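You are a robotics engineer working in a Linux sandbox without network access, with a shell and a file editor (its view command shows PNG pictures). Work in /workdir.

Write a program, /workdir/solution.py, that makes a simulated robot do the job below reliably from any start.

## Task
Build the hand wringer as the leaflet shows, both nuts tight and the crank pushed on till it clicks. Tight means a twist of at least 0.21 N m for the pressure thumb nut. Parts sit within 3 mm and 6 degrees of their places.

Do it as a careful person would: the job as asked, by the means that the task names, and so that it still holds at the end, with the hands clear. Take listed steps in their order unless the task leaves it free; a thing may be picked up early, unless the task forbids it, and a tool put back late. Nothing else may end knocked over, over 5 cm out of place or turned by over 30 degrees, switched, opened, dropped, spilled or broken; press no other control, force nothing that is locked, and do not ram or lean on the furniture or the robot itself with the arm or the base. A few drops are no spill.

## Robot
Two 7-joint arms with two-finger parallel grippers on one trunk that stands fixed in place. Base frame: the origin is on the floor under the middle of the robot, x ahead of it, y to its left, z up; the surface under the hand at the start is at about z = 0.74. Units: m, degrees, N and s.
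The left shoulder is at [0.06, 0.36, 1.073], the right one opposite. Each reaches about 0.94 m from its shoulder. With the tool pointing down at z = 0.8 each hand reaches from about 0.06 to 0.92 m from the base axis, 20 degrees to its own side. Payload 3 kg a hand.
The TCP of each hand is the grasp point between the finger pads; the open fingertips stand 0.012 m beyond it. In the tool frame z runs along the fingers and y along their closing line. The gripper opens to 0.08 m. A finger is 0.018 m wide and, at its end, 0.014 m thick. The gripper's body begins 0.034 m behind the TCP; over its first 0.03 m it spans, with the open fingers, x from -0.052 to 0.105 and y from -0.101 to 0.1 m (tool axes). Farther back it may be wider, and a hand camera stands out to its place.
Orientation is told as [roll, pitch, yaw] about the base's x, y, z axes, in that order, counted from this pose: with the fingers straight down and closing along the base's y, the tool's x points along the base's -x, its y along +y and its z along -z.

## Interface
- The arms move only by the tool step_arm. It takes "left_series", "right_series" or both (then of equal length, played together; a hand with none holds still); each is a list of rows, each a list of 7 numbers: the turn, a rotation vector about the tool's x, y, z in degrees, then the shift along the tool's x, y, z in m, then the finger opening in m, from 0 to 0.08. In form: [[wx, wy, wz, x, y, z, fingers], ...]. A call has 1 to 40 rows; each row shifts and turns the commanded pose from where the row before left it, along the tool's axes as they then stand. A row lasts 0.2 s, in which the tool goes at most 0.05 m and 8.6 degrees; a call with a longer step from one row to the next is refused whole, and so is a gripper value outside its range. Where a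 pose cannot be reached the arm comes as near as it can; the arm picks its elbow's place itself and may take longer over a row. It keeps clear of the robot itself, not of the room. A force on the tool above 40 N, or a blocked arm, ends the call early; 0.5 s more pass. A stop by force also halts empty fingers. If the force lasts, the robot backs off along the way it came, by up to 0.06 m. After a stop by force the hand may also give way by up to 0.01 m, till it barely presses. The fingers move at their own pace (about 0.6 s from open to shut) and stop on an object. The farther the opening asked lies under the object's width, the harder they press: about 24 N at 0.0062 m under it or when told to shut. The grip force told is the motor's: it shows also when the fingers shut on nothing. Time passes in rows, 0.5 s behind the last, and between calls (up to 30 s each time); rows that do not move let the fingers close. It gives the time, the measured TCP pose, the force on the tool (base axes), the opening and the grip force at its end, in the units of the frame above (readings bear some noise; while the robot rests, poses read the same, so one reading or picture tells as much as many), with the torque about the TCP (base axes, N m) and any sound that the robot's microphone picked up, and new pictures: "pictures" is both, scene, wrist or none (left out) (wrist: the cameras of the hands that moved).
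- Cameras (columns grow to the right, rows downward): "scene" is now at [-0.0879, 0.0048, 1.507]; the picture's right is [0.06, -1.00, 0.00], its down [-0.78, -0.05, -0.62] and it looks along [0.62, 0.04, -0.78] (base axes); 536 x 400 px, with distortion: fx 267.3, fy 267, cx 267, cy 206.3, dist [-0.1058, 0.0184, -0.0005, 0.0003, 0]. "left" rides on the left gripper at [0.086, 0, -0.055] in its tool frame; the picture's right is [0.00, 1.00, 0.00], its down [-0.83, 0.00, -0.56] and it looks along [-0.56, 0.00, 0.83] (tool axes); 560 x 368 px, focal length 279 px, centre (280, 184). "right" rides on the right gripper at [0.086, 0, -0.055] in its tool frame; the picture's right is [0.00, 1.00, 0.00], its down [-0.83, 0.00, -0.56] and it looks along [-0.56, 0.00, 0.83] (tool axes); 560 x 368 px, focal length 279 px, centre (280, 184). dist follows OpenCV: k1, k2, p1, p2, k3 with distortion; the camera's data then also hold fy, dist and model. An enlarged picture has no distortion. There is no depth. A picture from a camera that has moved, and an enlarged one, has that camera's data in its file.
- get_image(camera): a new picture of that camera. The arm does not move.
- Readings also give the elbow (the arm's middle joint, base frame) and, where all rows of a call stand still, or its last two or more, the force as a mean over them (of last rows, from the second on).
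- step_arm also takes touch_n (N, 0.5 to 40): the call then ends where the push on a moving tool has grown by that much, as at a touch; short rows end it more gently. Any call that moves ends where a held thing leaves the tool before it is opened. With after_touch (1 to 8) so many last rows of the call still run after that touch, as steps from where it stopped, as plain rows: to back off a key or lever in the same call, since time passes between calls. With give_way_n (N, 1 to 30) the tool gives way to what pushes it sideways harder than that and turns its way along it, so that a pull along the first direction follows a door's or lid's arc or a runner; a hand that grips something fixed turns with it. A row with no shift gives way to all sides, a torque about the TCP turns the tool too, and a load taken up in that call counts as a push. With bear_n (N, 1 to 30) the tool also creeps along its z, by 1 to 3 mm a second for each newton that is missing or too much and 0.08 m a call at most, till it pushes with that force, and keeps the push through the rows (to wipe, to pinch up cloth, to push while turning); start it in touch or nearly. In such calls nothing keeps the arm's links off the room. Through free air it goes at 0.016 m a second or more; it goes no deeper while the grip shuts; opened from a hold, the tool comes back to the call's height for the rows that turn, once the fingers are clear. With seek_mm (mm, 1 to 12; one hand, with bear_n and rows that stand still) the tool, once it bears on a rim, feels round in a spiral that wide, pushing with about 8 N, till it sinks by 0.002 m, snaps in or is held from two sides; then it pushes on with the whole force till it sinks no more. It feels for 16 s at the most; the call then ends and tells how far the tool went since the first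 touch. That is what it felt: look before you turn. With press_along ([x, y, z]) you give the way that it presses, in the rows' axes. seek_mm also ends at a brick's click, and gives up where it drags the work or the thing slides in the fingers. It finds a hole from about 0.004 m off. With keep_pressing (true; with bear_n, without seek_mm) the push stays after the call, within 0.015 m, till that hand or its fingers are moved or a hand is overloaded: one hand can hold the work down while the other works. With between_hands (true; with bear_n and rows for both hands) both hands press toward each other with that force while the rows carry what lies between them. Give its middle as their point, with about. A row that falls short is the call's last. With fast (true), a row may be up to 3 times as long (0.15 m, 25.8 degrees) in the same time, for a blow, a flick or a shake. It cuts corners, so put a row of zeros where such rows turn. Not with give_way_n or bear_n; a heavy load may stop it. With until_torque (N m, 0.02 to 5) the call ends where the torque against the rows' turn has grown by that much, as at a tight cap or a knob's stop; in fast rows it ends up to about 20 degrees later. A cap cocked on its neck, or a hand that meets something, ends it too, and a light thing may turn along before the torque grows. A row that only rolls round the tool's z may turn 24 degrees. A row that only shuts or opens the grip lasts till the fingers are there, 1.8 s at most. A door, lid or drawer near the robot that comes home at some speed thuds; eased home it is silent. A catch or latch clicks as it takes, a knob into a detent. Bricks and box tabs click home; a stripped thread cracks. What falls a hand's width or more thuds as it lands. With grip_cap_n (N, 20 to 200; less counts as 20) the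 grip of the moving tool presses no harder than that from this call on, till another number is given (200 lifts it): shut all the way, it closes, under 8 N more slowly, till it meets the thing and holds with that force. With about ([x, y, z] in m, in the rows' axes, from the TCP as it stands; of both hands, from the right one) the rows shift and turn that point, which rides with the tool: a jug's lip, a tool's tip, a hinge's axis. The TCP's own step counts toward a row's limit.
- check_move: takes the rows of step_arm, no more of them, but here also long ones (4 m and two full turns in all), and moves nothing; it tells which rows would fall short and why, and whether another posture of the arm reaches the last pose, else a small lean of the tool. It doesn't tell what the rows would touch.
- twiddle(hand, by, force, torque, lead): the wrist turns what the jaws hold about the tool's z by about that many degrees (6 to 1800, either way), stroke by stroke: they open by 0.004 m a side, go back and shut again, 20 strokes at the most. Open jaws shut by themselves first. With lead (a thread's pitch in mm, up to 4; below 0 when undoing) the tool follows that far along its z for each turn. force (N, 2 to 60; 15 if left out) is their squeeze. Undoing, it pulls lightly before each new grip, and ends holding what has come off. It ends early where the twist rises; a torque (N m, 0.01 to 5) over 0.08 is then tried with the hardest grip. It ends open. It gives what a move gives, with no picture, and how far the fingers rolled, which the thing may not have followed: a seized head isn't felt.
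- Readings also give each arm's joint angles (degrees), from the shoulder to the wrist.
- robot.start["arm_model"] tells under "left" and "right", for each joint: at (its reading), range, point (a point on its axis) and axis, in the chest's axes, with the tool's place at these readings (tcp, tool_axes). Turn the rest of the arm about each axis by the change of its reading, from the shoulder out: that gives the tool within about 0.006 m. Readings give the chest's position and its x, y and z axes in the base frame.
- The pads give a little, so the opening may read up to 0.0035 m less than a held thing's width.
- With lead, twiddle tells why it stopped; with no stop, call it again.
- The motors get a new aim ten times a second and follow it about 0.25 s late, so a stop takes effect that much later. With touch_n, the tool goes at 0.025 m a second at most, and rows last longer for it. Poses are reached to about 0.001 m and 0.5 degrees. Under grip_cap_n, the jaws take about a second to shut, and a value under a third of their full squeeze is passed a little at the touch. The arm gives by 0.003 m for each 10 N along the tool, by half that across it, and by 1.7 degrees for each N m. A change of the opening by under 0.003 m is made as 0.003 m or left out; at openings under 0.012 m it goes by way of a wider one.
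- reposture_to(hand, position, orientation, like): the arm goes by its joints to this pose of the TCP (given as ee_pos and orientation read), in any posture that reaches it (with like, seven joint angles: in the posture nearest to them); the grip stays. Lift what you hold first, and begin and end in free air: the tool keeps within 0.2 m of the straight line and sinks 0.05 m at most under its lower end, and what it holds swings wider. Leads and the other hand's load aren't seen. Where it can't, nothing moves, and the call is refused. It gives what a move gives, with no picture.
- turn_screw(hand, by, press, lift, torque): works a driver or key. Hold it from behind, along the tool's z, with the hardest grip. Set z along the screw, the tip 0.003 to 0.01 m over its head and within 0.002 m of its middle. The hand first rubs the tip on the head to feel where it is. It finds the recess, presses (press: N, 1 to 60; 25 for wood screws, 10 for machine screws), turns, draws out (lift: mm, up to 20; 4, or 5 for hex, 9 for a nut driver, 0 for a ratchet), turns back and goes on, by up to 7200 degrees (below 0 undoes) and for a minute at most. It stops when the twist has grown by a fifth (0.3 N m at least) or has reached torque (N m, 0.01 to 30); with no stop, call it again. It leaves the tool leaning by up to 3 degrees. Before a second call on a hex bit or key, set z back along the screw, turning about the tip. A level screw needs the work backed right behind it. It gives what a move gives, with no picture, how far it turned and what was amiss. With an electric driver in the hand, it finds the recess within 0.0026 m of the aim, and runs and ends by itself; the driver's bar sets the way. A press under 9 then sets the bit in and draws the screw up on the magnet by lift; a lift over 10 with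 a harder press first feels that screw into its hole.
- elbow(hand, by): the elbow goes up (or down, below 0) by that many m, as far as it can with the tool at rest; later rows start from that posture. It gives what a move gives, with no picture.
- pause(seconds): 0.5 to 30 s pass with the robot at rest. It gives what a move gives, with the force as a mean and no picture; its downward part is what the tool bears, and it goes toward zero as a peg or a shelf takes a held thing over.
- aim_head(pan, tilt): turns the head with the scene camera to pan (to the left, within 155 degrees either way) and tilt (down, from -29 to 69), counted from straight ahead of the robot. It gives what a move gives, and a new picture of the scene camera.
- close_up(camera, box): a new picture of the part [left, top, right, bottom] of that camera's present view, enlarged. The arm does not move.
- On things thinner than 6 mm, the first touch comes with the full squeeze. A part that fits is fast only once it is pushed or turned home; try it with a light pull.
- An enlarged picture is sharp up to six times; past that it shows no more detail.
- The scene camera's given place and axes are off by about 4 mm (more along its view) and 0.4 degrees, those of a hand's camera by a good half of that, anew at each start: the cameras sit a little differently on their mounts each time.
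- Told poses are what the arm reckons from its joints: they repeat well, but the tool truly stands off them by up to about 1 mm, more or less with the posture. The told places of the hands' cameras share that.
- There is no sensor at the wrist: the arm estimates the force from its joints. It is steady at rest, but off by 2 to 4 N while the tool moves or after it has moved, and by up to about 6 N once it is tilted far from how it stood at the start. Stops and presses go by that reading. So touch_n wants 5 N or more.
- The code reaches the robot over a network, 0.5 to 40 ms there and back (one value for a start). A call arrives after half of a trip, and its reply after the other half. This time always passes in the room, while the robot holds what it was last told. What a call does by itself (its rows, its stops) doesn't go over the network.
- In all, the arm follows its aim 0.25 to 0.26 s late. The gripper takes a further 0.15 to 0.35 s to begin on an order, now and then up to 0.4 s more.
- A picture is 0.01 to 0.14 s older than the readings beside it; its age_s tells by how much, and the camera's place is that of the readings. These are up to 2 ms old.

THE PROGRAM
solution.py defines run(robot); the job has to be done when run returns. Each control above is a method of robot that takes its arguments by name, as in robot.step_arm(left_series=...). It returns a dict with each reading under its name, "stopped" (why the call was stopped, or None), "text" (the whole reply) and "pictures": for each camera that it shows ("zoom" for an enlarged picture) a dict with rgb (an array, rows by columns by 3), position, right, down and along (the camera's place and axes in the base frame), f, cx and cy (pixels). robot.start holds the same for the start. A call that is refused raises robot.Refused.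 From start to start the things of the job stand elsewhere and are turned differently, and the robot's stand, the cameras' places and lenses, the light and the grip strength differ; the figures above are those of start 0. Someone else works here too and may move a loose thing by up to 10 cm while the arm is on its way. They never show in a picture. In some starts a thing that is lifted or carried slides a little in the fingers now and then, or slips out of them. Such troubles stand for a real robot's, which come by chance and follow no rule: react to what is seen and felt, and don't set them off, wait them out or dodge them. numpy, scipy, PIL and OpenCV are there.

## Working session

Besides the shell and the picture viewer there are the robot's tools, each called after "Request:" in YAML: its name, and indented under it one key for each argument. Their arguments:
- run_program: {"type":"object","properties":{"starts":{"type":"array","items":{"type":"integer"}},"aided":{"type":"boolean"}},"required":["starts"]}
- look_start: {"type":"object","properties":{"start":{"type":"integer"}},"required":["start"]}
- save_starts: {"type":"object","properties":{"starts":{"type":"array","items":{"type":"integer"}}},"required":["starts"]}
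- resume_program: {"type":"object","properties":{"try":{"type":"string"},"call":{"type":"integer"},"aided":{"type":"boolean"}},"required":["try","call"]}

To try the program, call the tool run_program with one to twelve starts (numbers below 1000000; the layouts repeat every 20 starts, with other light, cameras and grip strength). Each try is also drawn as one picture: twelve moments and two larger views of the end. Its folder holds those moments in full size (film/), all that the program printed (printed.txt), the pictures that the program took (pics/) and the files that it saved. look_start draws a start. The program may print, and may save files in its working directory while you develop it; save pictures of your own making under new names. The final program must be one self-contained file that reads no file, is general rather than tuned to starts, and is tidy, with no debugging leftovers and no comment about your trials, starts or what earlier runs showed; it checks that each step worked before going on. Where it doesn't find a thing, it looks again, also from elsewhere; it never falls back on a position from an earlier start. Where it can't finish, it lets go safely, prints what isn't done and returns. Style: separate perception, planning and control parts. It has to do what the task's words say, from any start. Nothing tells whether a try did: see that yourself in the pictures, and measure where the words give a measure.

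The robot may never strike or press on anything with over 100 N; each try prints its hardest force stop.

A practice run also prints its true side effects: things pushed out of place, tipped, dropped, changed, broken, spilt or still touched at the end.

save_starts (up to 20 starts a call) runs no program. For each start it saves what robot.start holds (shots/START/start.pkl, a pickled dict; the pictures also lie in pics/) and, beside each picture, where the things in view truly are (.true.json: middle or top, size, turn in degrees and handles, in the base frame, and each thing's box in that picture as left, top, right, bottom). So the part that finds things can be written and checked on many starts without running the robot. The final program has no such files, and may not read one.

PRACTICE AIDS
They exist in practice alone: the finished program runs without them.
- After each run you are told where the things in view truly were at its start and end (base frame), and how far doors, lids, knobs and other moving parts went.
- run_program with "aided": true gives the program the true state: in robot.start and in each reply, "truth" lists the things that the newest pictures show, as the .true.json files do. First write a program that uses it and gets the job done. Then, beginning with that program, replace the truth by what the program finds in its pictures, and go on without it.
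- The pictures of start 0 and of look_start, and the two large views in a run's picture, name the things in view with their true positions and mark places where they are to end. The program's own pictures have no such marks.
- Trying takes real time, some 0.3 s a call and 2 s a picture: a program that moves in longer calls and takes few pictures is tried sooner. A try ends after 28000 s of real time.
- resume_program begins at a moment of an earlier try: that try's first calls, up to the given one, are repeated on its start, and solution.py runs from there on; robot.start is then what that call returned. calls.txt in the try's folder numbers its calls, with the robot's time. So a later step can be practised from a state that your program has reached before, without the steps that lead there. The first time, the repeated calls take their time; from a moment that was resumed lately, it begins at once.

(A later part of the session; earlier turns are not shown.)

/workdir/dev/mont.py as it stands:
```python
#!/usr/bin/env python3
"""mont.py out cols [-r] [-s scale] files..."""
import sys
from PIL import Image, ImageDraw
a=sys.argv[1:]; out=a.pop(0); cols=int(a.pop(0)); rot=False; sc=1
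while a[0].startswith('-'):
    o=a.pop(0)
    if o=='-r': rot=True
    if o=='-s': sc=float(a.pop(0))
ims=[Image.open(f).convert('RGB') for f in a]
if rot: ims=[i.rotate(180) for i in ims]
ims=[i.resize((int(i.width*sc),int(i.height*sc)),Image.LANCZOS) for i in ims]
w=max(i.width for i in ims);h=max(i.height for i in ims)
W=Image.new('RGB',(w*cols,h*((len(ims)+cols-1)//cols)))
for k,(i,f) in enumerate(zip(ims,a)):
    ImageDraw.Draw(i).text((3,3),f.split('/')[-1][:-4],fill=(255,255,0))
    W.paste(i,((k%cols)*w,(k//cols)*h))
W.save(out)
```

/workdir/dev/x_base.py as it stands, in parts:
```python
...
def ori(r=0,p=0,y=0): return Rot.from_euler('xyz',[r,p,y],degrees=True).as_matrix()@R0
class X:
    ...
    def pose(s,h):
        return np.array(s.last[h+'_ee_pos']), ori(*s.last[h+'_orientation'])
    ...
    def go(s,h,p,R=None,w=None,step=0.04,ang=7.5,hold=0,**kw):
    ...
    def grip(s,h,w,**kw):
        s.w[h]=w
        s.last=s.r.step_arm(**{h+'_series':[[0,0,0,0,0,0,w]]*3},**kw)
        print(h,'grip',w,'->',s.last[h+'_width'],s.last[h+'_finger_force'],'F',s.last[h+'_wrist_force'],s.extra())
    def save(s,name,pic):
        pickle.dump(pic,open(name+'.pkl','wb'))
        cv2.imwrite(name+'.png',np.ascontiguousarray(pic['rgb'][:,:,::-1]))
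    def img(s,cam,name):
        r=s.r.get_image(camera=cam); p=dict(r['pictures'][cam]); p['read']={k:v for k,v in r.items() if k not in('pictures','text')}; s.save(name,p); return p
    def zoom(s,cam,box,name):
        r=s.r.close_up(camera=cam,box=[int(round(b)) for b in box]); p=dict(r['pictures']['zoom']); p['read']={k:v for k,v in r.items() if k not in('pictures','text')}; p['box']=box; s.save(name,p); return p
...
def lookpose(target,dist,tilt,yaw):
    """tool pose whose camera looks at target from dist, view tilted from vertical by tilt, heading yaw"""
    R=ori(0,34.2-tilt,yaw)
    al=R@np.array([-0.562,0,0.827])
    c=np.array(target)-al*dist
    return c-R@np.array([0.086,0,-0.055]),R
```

View /tmp/a.png

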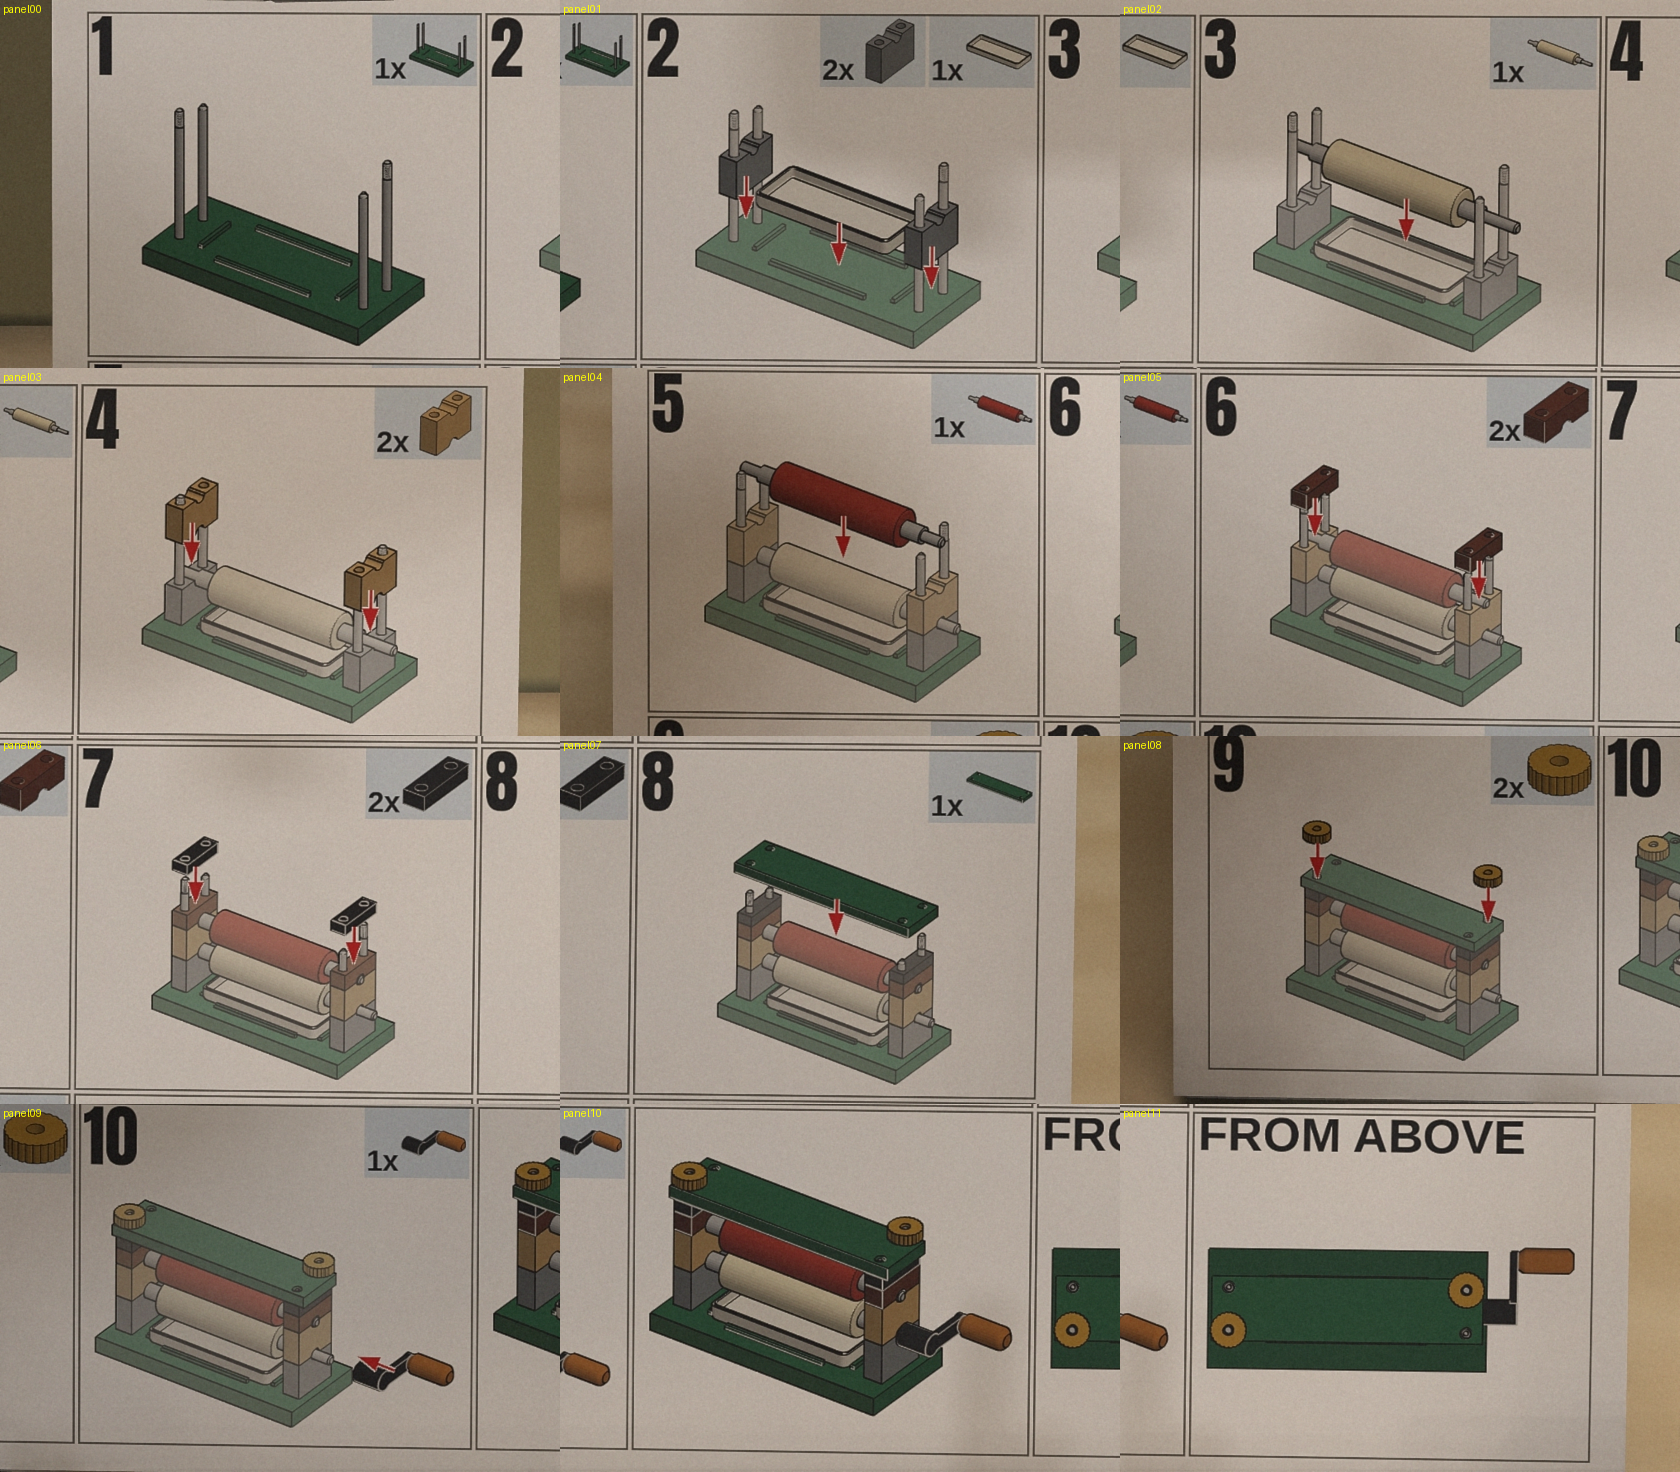

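View /tmp/b.png

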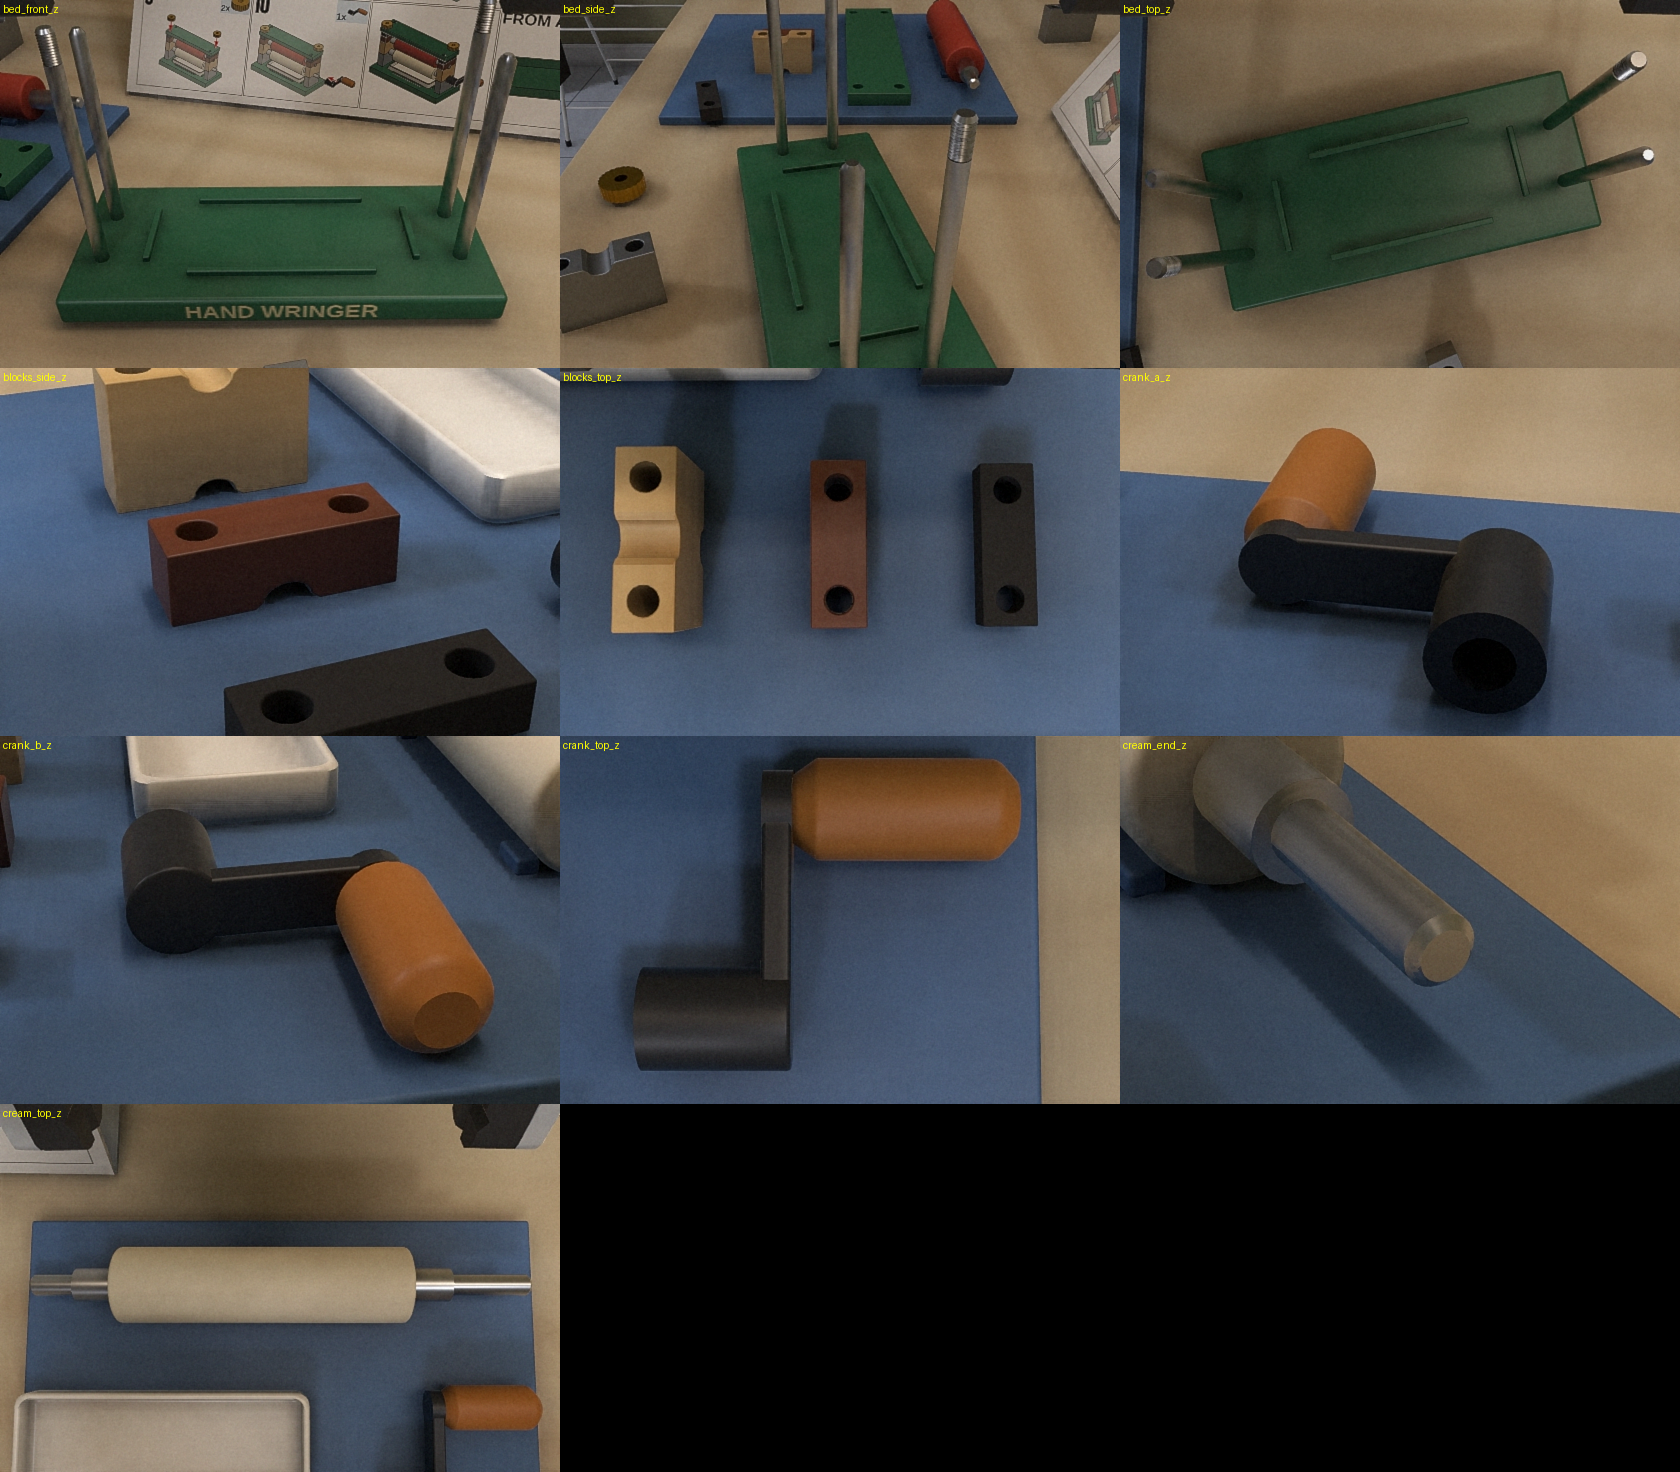

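```bash
cd /workdir; cat > dev/meas.py <<'EOF'
import pickle,numpy as np
def L(f): return pickle.load(open(f,'rb'))
def ray(p,u,v,rot=True):
    if rot: u,v=559-u,367-v
    d=p['along']+p['right']*(u-p['cx'])/p['f']+p['down']*(v-p['cy'])/p['f']
    return np.array(p['position']),d/np.linalg.norm(d)
def onz(p,u,v,z,rot=True):
    o,d=ray(p,u,v,rot); return o+d*(z-o[2])/d[2]
def tri(rs):
    A=np.zeros((3,3));b=np.zeros(3)
    for o,d in rs:
        M=np.eye(3)-np.outer(d,d);A+=M;b+=M@o
    P=np.linalg.solve(A,b)
    return P,[round(1e3*np.linalg.norm(np.cross(P-o,d)),2) for o,d in rs]
EOF
cat > /tmp/t.py <<'EOF'
import sys; sys.path.insert(0,'/workdir/dev')
from meas import *
np.set_printoptions(precision=4,suppress=True)
R='/workdir/runs/004_start0/'
top=L(R+'bed_top_z.pkl');fr=L(R+'bed_front_z.pkl');sd=L(R+'bed_side_z.pkl')
print({k:v for k,v in top.items() if k not in('rgb','read')})
a=np.radians(-77);B=np.array([[np.cos(a),np.sin(a),0],[-np.sin(a),np.cos(a),0],[0,0,1]])
def b(P): return B@(P-[0.501,0.084,0.74])*1e3
for n,rs in dict(tallL=[ray(top,39,267),ray(fr,44,30)],shortL=[ray(top,33,178),ray(fr,74,30)],shortR=[ray(top,528,155),ray(fr,508,56),ray(sd,291,163)],tallR=[ray(top,518,59),ray(sd,405,114)],
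  c1=[ray(top,116,310),ray(fr,57,299)],c2=[ray(top,481,222),ray(fr,506,298)],c3=[ray(top,441,71),ray(fr,460,186)],footR=[ray(top,443,181),ray(fr,462,254)]).items():
    P,e=tri(rs);print(n,b(P),e)
for n,(u,v) in dict(r1=(190,156),r2=(347,120),r3=(213,257),r4=(371,220),r5=(154,181),r6=(168,250),r7=(389,127),r8=(406,195)).items(): print(n,b(onz(top,u,v,0.759)))
p=L(R+'blocks_top_z.pkl')
for n,(u,v,z) in dict(h1=(85,109,.785),h2=(83,233,.785),a=(55,79,.785),b=(117,80,.785),c=(52,264,.785),g1=(85,152,.785),g2=(85,196,.785),hl=(69,109,.785),hr=(101,109,.785)).items(): print(n,onz(p,u,v,z)*1e3)
p=L(R+'crank_top_z.pkl')
for n,(u,v) in dict(hubmouth_a=(80,232),hubmouth_b=(80,334),hubback_b=(230,334),arm_l=(203,100),arm_r=(232,100),armend=(215,34),h_a=(330,22),h_b=(330,124),hend=(457,73),hstart=(236,73),hch=(257,22),hch2=(436,22)).items(): print(n,onz(p,u,v,.7595)*1e3)
p=L(R+'cream_top_z.pkl')
for n,(u,v) in dict(e0=(31,182),s0=(76,166),s0b=(76,197),b0=(120,143),b0b=(120,218),b1=(405,143),s1=(451,166),e1=(530,172),e1b=(530,192)).items(): print(n,onz(p,u,v,.767)*1e3)
EOF
python3 /tmp/t.py
python3 - <<'EOF'
from PIL import Image
W=Image.new('RGB',(1600,500))
for i,(s,b) in enumerate([(3,(245,150,345,215)),(7,(220,165,320,230)),(15,(220,150,320,215)),(19,(200,155,300,220))]):
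    W.paste(Image.open(f'/workdir/shots/{s}/pics/000_scene.png').crop(b).resize((400,260),Image.BICUBIC),(i*400,0))
W.crop((0,0,1600,260)).save('/tmp/a.png')
EOF
```

```text
{'position': array([0.4768, 0.0848, 1.1003]), 'right': array([-0.0014,  1.    ,  0.0007]), 'down': array([0.9963, 0.0014, 0.0866]), 'along': array([ 0.0866,  0.0008, -0.9962]), 'f': 558.2, 'cx': 280.0, 'cy': 184.0, 'age_s': 0.023, 'box': [140, 92.0, 420, 276.0]}
tallL [-97.9552 -16.4384 149.6531] [np.float64(1.08), np.float64(1.08)]
shortL [-99.034   19.541  136.7538] [np.float64(0.92), np.float64(0.92)]
shortR [ 97.6831 -16.616  137.8146] [np.float64(0.78), np.float64(0.16), np.float64(0.71)]
tallR [ 97.5492  19.7904 150.8264] [np.float64(0.67), np.float64(0.67)]
c1 [-112.5327  -47.2662   21.9597] [np.float64(0.83), np.float64(0.83)]
c2 [114.788  -45.2291  18.92  ] [np.float64(0.16), np.float64(0.16)]
c3 [115.3502  50.9389  20.4278] [np.float64(1.31), np.float64(1.31)]
footR [ 98.4945 -15.9533  22.3458] [np.float64(0.91), np.float64(0.91)]
r1 [-49.5539  34.1248  19.    ]
r2 [50.0233 34.3496 19.    ]
r3 [-48.9276 -29.4082  19.    ]
r4 [ 49.8324 -29.0734  19.    ]
r5 [-74.3528  23.9386  19.    ]
r6 [-74.6746 -19.1731  19.    ]
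r7 [74.3361 24.2613 19.    ]
r8 [ 74.3542 -19.0184  19.    ]
h1 [ 468.4525 -201.5076  785.    ]
h2 [ 432.0388 -201.7397  785.    ]
a [ 477.4736 -192.4361  785.    ]
b [ 477.115  -210.7765  785.    ]
c [ 423.1524 -192.997   785.    ]
g1 [ 455.6879 -201.792   785.    ]
g2 [ 442.7773 -202.0797  785.    ]
hl [ 468.4677 -196.7952  785.    ]
hr [ 468.4374 -206.2203  785.    ]
hubmouth_a [ 525.2692 -285.3375  759.5   ]
hubmouth_b [ 504.5    -285.7726  759.5   ]
hubback_b [ 504.5869 -316.3294  759.5   ]
arm_l [ 552.8112 -310.3459  759.5   ]
arm_r [ 552.8339 -316.3813  759.5   ]
armend [ 566.7985 -312.7188  759.5   ]
h_a [ 569.4562 -336.8102  759.5   ]
h_b [ 547.8665 -336.7803  759.5   ]
hend [ 558.7141 -363.328   759.5   ]
hstart [ 558.5356 -317.1739  759.5   ]
hch [ 569.3939 -321.5004  759.5   ]
hch2 [ 569.5469 -359.0567  759.5   ]
e0 [ 615.7164 -119.7831  767.    ]
s0 [ 623.5296 -141.1323  767.    ]
s0b [ 608.5618 -141.76    767.    ]
b0 [ 634.8094 -162.001   767.    ]
b0b [ 598.5912 -163.2161  767.    ]
b1 [ 635.1916 -299.9208  767.    ]
s1 [ 624.058  -321.8038  767.    ]
e1 [ 621.2661 -359.6227  767.    ]
e1b [ 611.6376 -359.1955  767.    ]
```

View /tmp/a.png

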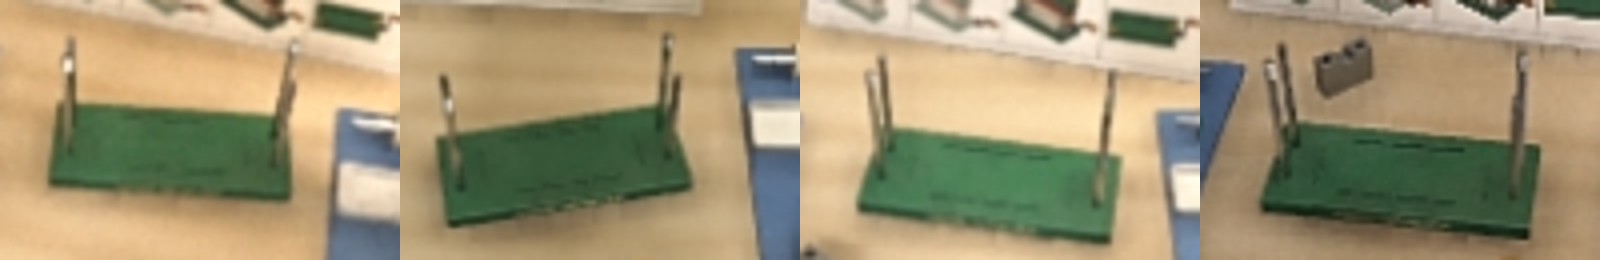

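```bash
cd /workdir
cat > dev/e1.py <<'EOF'
def run(robot):
    x=X(robot)
    x.go('left',[0.5,0.25,1.0],ori())
    h='left'
    def st(rows,**kw):
        p0=x.pose(h)[0]
        x.last=robot.step_arm(left_series=rows,**kw)
        print(np.round(np.sum(np.array(rows)[:,:6],0)*[1,1,1,1e3,1e3,1e3],2),'->',np.round((x.pose(h)[0]-[0.5,0.25,1.0])*1e3,1),x.last['left_orientation'],x.last['left_wrist_force'],x.last['time'])
    Z=[0,0,0,0,0,0,.08]
    st([Z]);st([Z]*5)
    for i in range(4): st([[0,0,0,0,0.0003,0,.08]])
    for i in range(4): st([[0,0,0,0,-0.0003,0,.08]])
    for i in range(3): st([[0,0,0,-0.0005,0,0,.08]])
    for i in range(3): st([[0,0,0.2,0,0,0,.08]])
    for i in range(3): st([[0,0,0,0,0.03,0,.08]]);st([[0,0,0,0,-0.03,0,.08]])
    st([Z]*5)
    x.go('left',[0.5,0.25,0.95],ori())
    x.go('right',[0.5,-0.05,1.0],ori(0,0,90))
    def look(t,d,tilt,yaw,name):
        p,R=lookpose(t,d,tilt,yaw)
        x.go('right',p,R); x.img('right',name)
    look([0.47,0.25,1.03],0.4,88,90,'hand_side')
    x.go('left',[0.5,0.25,0.95],ori(0,0,90),w=0.03)
    x.img('right','hand_front')
    x.go('left',[0.5,0.25,0.95],ori(0,0,0),w=0.03)
    x.zoom('right',[180,150,400,295],'hand_side_z')
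    x.img('left','own')
EOF
cat dev/x_base.py dev/e1.py > solution.py
```

```text
(no output)
```

Request:
run_program:
  starts: [0]

```text
start 0: the program ran to its end; ended at 32 s after 33 calls; force stops 0; side effects: none; picture: runs/005_start0/film.png
truly, at the start (base frame, m): wringer bed middle [0.501, 0.084, 0.815], turned -77.0 degrees; lower bearing block middle [0.753, 0.445, 0.759], turned -84.0 degrees; middle bearing block middle [0.448, 0.343, 0.767], turned -90.0 degrees; top bearing block middle [0.448, 0.399, 0.758], turned -90.0 degrees; rubber buffer middle [0.39, 0.268, 0.755], turned -165.0 degrees; lower bearing block middle [0.378, 0.05, 0.759], turned 113.0 degrees; middle bearing block middle [0.448, -0.203, 0.767], turned -90.0 degrees; top bearing block middle [0.448, -0.259, 0.758], turned -90.0 degrees; rubber buffer middle [0.448, -0.315, 0.755], turned -90.0 degrees; drip tray middle [0.535, -0.184, 0.756], turned -90.0 degrees; cream drive roller middle [0.614, -0.24, 0.767], turned 0.0 degrees; red top roller middle [0.614, 0.38, 0.767], turned 0.0 degrees; top bar middle [0.535, 0.38, 0.755], turned -90.0 degrees; pressure thumb nut middle [0.352, 0.153, 0.747], turned 81.0 degrees; pressure thumb nut middle [0.347, -0.023, 0.747], turned 77.0 degrees; crank middle [0.534, -0.325, 0.759], turned 67.0 degrees
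truly, at the end (base frame, m): wringer bed middle [0.501, 0.084, 0.815], turned -77.0 degrees; lower bearing block middle [0.753, 0.445, 0.759], turned -84.0 degrees; middle bearing block middle [0.448, 0.343, 0.767], turned -90.0 degrees; top bearing block middle [0.448, 0.399, 0.758], turned -90.0 degrees; rubber buffer middle [0.39, 0.268, 0.755], turned -165.0 degrees; lower bearing block middle [0.378, 0.05, 0.759], turned 113.0 degrees; middle bearing block middle [0.448, -0.203, 0.767], turned -90.0 degrees; top bearing block middle [0.448, -0.259, 0.758], turned -90.0 degrees; rubber buffer middle [0.448, -0.315, 0.755], turned -90.0 degrees; drip tray middle [0.535, -0.184, 0.756], turned -90.0 degrees; cream drive roller middle [0.614, -0.24, 0.767], turned 0.0 degrees; red top roller middle [0.614, 0.38, 0.767], turned 0.0 degrees; top bar middle [0.535, 0.38, 0.755], turned -90.0 degrees; pressure thumb nut middle [0.352, 0.153, 0.747], turned 81.0 degrees; pressure thumb nut middle [0.347, -0.023, 0.747], turned 77.0 degrees; crank middle [0.534, -0.325, 0.759], turned 67.0 degrees
0.  0.  0.3 0. ] -> [0.1 0.8 0.2] [0.0, 0.0, 0.0] [1.0, 0.7, -0.8] 6.0
[ 0.   0.   0.   0.  -0.3  0. ] -> [0.1 0.8 0.2] [0.0, 0.0, 0.0] [1.1, 0.6, -0.5] 6.7
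[ 0.   0.   0.   0.  -0.3  0. ] -> [0.1 0.8 0.2] [0.0, 0.0, 0.0] [1.2, 0.7, -0.7] 7.4
[ 0.   0.   0.   0.  -0.3  0. ] -> [ 0.3 -0.1  0.2] [0.0, 0.0, 0.0] [0.6, 1.4, -1.3] 8.2
[ 0.   0.   0.   0.  -0.3  0. ] -> [ 0.3 -0.1  0.1] [0.0, 0.0, 0.0] [0.5, 1.2, -1.1] 8.9
[ 0.   0.   0.  -0.5  0.   0. ] -> [ 0.3 -0.1  0.2] [0.0, 0.0, 0.0] [0.5, 1.3, -1.3] 9.6
[ 0.   0.   0.  -0.5  0.   0. ] -> [1.2 0.  0.2] [0.0, 0.0, 0.0] [0.1, 0.1, -0.4] 10.4
[ 0.   0.   0.  -0.5  0.   0. ] -> [ 1.2 -0.1  0.1] [0.0, 0.0, 0.0] [-0.1, 0.1, -0.3] 11.1
[0.  0.  0.2 0.  0.  0. ] -> [ 1.2 -0.1  0.2] [0.0, 0.0, 0.0] [0.1, 0.0, -0.5] 11.8
[0.  0.  0.2 0.  0.  0. ] -> [ 1.2 -0.1  0.1] [0.0, 0.0, -0.5] [0.2, 0.0, -1.1] 12.6
[0.  0.  0.2 0.  0.  0. ] -> [ 1.2 -0.1  0.1] [0.0, 0.0, -0.5] [0.2, 0.1, -1.1] 13.3
[ 0.  0.  0.  0. 30.  0.] -> [ 2.3 30.3  0.5] [-0.1, 0.0, -0.5] [1.6, -0.4, 0.2] 14.0
[  0.   0.   0.   0. -30.   0.] -> [ 1.1  0.  -0.2] [0.1, 0.1, -0.5] [-0.7, -0.8, 1.5] 14.8
[ 0.  0.  0.  0. 30.  0.] -> [ 1.4 29.9  0.6] [-0.1, 0.0, -0.5] [0.3, 0.8, -1.5] 15.5
[  0.   0.   0.   0. -30.   0.] -> [ 1.7 -0.4 -0.2] [0.1, 0.0, -0.5] [0.5, 2.1, 0.9] 16.2
[ 0.  0.  0.  0. 30.  0.] -> [ 1.5 29.8  0.2] [-0.1, -0.1, -0.5] [1.3, -0.4, 0.0] 17.0
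[  0.   0.   0.   0. -30.   0.] -> [ 1.7  0.  -0.2] [0.1, 0.1, -0.5] [-0.7, 2.5, 0.2] 17.7
[0. 0. 0. 0. 0. 0.] -> [1.8 0.1 0.1] [0.0, 0.0, -0.5] [-0.5, 2.2, 0.2] 19.2
left t=20.2 -> [0.5  0.25 0.95] err mm [-0.5 -0.5  0.3] deg [0.  0.1 0. ] F [0.6, -0.1, -0.4] w 0.0801 0.2 stop None ["left joints allow a turn about the tool's z of: [220.0, -100.0]"]
right t=23.1 -> [ 0.5  -0.05  1.  ] err mm [ 0.3  0.2 -0.2] deg [-0.1 -0.   0.5] F [-0.3, -1.1, -0.3] w 0.0801 0.1 stop None ["right joints allow a turn about the tool's z of: [170.0, -150.0]"]
right t=25.2 -> [ 0.47   -0.0545  1.0809] err mm [-0.3 -0.1 -0.4] deg [-0.   0.  -0.7] F [0.2, -1.5, -2.0] w 0.0801 0.1 stop None ["right joints allow a turn about the tool's z of: [230.0, -90.0]"]
left t=28.5 -> [0.5  0.25 0.95] err mm [ 0.  -0.2 -0.1] deg [ 0.2 -0.2 -0. ] F [-0.1, 0.9, -1.8] w 0.0304 0.1 stop None ["left joints allow a turn about the tool's z of: [310.0, -10.0]"]
left t=31.5 -> [0.5  0.25 0.95] err mm [-0.1 -0.5 -0.2] deg [-0.3  0.  -0.4] F [1.2, 0.0, 0.2] w 0.0304 0.0 stop None ["left joints allow a turn about the tool's z of: [220.0, -100.0]"]
```

```bash
cd /workdir; R=$(ls -d runs/* | tail -1); head -24 $R/printed.txt | cut -c1-150; dev/mont.py /tmp/a.png 2 -r -s 1.4 $R/hand*.png $R/own.png
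```

```text
left t=0.8 -> [0.5  0.25 1.  ] err mm [ 0.  -0.2 -0.1] deg [0. 0. 0.] F [0.5, 1.1, -0.2] w 0.0801 0.0 stop None ["left joints allow a turn about the t
[0. 0. 0. 0. 0. 0.] -> [0.1 0.  0.1] [0.0, 0.0, 0.0] [1.0, 1.1, -0.2] 1.5
[0. 0. 0. 0. 0. 0.] -> [0.1 0.  0.1] [0.0, 0.0, 0.0] [0.6, 1.0, -0.3] 3.0
[0.  0.  0.  0.  0.3 0. ] -> [0.1 0.  0.1] [0.0, 0.0, 0.0] [0.7, 0.9, -0.3] 3.8
[0.  0.  0.  0.  0.3 0. ] -> [ 0.1 -0.1  0.1] [0.0, 0.0, 0.0] [0.6, 0.8, -0.2] 4.5
[0.  0.  0.  0.  0.3 0. ] -> [0.2 0.8 0.2] [0.0, 0.0, 0.0] [1.2, 0.7, -0.6] 5.2
[0.  0.  0.  0.  0.3 0. ] -> [0.1 0.8 0.2] [0.0, 0.0, 0.0] [1.0, 0.7, -0.8] 6.0
[ 0.   0.   0.   0.  -0.3  0. ] -> [0.1 0.8 0.2] [0.0, 0.0, 0.0] [1.1, 0.6, -0.5] 6.7
[ 0.   0.   0.   0.  -0.3  0. ] -> [0.1 0.8 0.2] [0.0, 0.0, 0.0] [1.2, 0.7, -0.7] 7.4
[ 0.   0.   0.   0.  -0.3  0. ] -> [ 0.3 -0.1  0.2] [0.0, 0.0, 0.0] [0.6, 1.4, -1.3] 8.2
[ 0.   0.   0.   0.  -0.3  0. ] -> [ 0.3 -0.1  0.1] [0.0, 0.0, 0.0] [0.5, 1.2, -1.1] 8.9
[ 0.   0.   0.  -0.5  0.   0. ] -> [ 0.3 -0.1  0.2] [0.0, 0.0, 0.0] [0.5, 1.3, -1.3] 9.6
[ 0.   0.   0.  -0.5  0.   0. ] -> [1.2 0.  0.2] [0.0, 0.0, 0.0] [0.1, 0.1, -0.4] 10.4
[ 0.   0.   0.  -0.5  0.   0. ] -> [ 1.2 -0.1  0.1] [0.0, 0.0, 0.0] [-0.1, 0.1, -0.3] 11.1
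[0.  0.  0.2 0.  0.  0. ] -> [ 1.2 -0.1  0.2] [0.0, 0.0, 0.0] [0.1, 0.0, -0.5] 11.8
[0.  0.  0.2 0.  0.  0. ] -> [ 1.2 -0.1  0.1] [0.0, 0.0, -0.5] [0.2, 0.0, -1.1] 12.6
[0.  0.  0.2 0.  0.  0. ] -> [ 1.2 -0.1  0.1] [0.0, 0.0, -0.5] [0.2, 0.1, -1.1] 13.3
[ 0.  0.  0.  0. 30.  0.] -> [ 2.3 30.3  0.5] [-0.1, 0.0, -0.5] [1.6, -0.4, 0.2] 14.0
[  0.   0.   0.   0. -30.   0.] -> [ 1.1  0.  -0.2] [0.1, 0.1, -0.5] [-0.7, -0.8, 1.5] 14.8
[ 0.  0.  0.  0. 30.  0.] -> [ 1.4 29.9  0.6] [-0.1, 0.0, -0.5] [0.3, 0.8, -1.5] 15.5
[  0.   0.   0.   0. -30.   0.] -> [ 1.7 -0.4 -0.2] [0.1, 0.0, -0.5] [0.5, 2.1, 0.9] 16.2
[ 0.  0.  0.  0. 30.  0.] -> [ 1.5 29.8  0.2] [-0.1, -0.1, -0.5] [1.3, -0.4, 0.0] 17.0
[  0.   0.   0.   0. -30.   0.] -> [ 1.7  0.  -0.2] [0.1, 0.1, -0.5] [-0.7, 2.5, 0.2] 17.7
[0. 0. 0. 0. 0. 0.] -> [1.8 0.1 0.1] [0.0, 0.0, -0.5] [-0.5, 2.2, 0.2] 19.2
```

View /tmp/a.png

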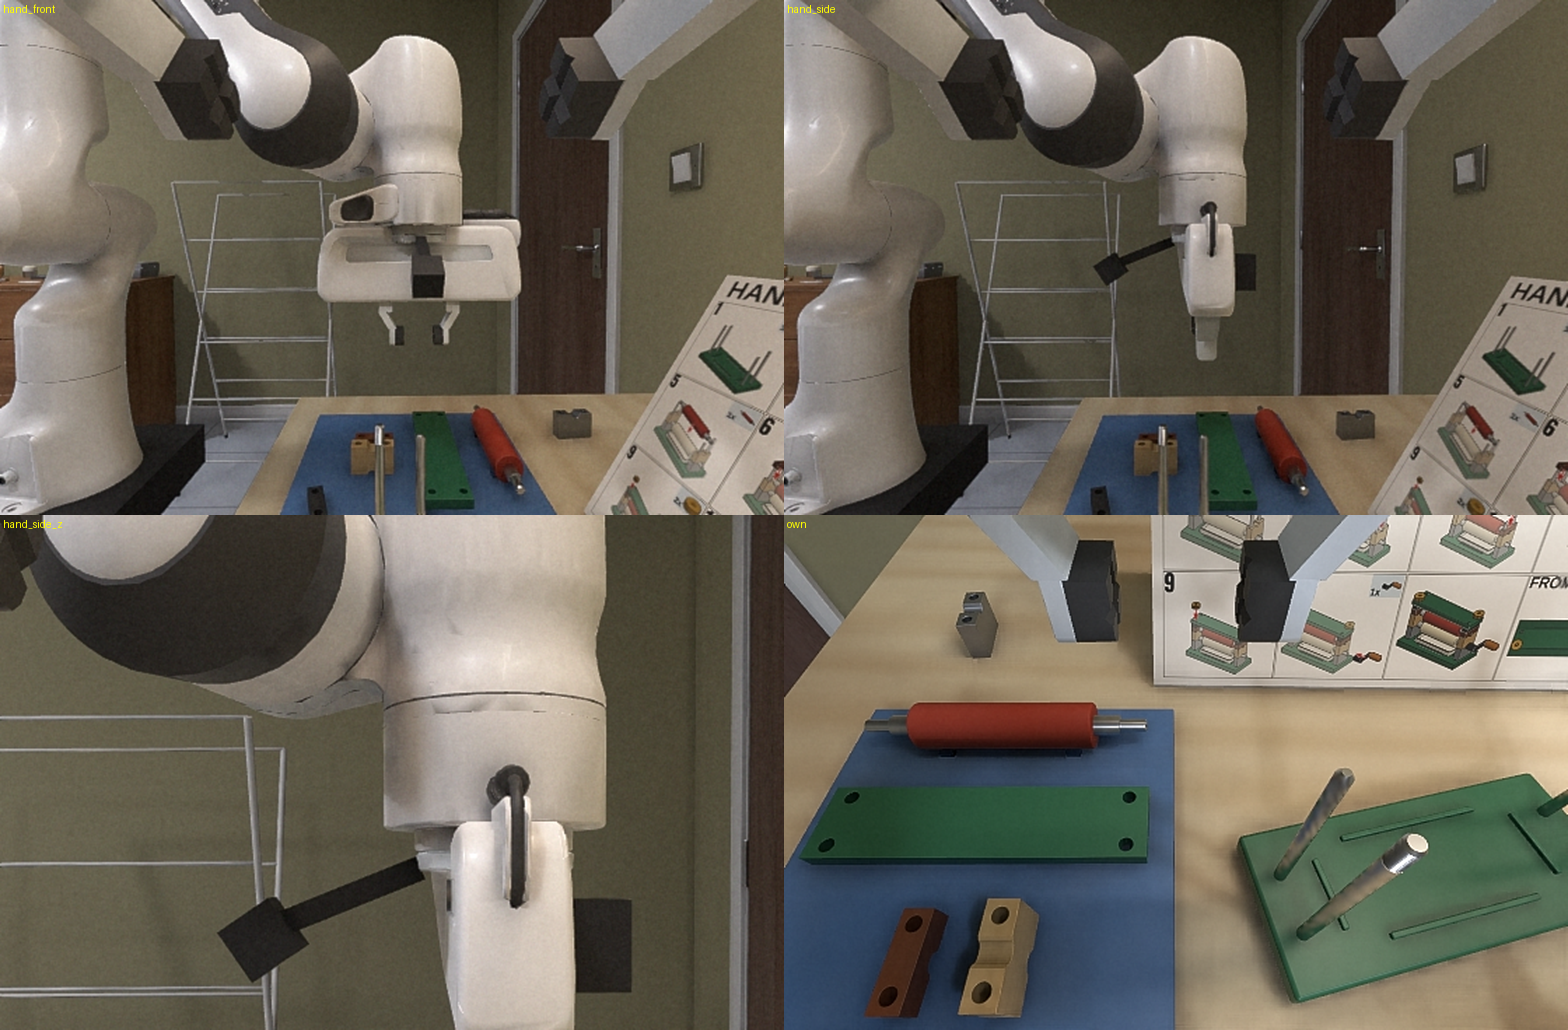

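```bash
cd /workdir
cat > dev/e_common.py <<'EOF'
BED=np.array([0.501,0.084,0.74]); BY=-77.
def B(x,y,z):
    a=np.radians(BY); return BED+np.array([x*np.cos(a)-y*np.sin(a),x*np.sin(a)+y*np.cos(a),z])
def fine(x,h,p,R):
    x.go(h,p,R)
def pick(x,h,p,yaw,wopen,wshut=0.0):
    R=ori(0,0,yaw); q=x.pose(h)[0]
    x.go(h,[p[0],p[1],max(q[2],0.96)],R,w=wopen)
    x.go(h,[p[0],p[1],p[2]+0.03],R)
    x.go(h,p,R,step=0.01)
    x.grip(h,wshut)
    x.go(h,[p[0],p[1],0.96],R)
def park(x,h):
    q=x.pose(h)[0]
    x.go(h,[q[0],q[1],0.98]); x.go(h,[0.4,0.42 if h=='left' else -0.36,1.0],ori())
def put(x,h,p,yaw,zabove,wopen,name):
    R=ori(0,0,yaw)
    x.go(h,[p[0],p[1],0.96],R)
    x.go(h,[p[0],p[1],zabove],R)
    x.img(h,name+'_a')
    x.go(h,p,R,step=0.005,touch_n=12)
    print(x.last[h+'_torque'])
    x.img(h,name+'_b')
    x.grip(h,wopen)
    x.go(h,[p[0],p[1],0.96],R)
    x.img(h,name+'_c')
EOF
cat > dev/e1.py <<'EOF'
def run(robot):
    x=X(robot)
    park(x,'left')
    pick(x,'right',[0.378,0.05,0.777],23,0.04)
    put(x,'right',B(0.098,0,0.119),13,0.74+0.149+0.037+0.005,0.04,'low1')
    pick(x,'right',[0.535,-0.184+0.02,0.749+0.017],90,0.075)
    put(x,'right',B(-0.02,0,0.02+0.017-0.001),103,0.80,0.068,'tray')
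    park(x,'right')
    pick(x,'left',[0.753,0.445,0.777],6,0.04)
    put(x,'left',B(-0.098,0,0.119),13,0.74+0.149+0.037+0.005,0.04,'low2')
    park(x,'left')
    pick(x,'right',[0.614,-0.24+0.0085+0.02,0.767],90,0.06)
    put(x,'right',B(-0.02,0,0.056),103,0.82,0.05,'cream')
    pick(x,'right',[0.448,-0.203,0.784],0,0.04)
    put(x,'right',B(0.098,0,0.119),13,0.74+0.149+0.035+0.005,0.04,'mid1')
    park(x,'right')
    pick(x,'left',[0.448,0.343,0.784],0,0.04)
    put(x,'left',B(-0.098,0,0.119),13,0.74+0.149+0.035+0.005,0.04,'mid2')
    pick(x,'left',[0.614,0.38-0.02,0.767],-90,0.06)
    put(x,'left',B(0.02,0,0.092),-77,0.86,0.05,'red')
    pick(x,'left',[0.448,0.399,0.766],0,0.04)
    put(x,'left',B(-0.098,0,0.119),13,0.74+0.149+0.017+0.005,0.04,'top2')
    park(x,'left')
    pick(x,'right',[0.448,-0.259,0.766],0,0.04)
    put(x,'right',B(0.098,0,0.119),13,0.74+0.149+0.017+0.005,0.04,'top1')
    pick(x,'right',[0.448,-0.315,0.763],0,0.04)
    put(x,'right',B(0.098,0,0.124),13,0.74+0.149+0.014+0.005,0.04,'buf1')
    park(x,'right')
    pick(x,'left',[0.39,0.268,0.763],-75,0.04)
    put(x,'left',B(-0.098,0,0.124),13,0.74+0.149+0.014+0.005,0.04,'buf2')
    pick(x,'left',[0.535,0.38,0.763],-90,0.075)
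    put(x,'left',B(0,0,0.136),-77,0.74+0.149+0.014+0.005,0.07,'bar')
EOF
cat dev/x_base.py dev/e_common.py dev/e1.py > solution.py
```

```text
(no output)
```

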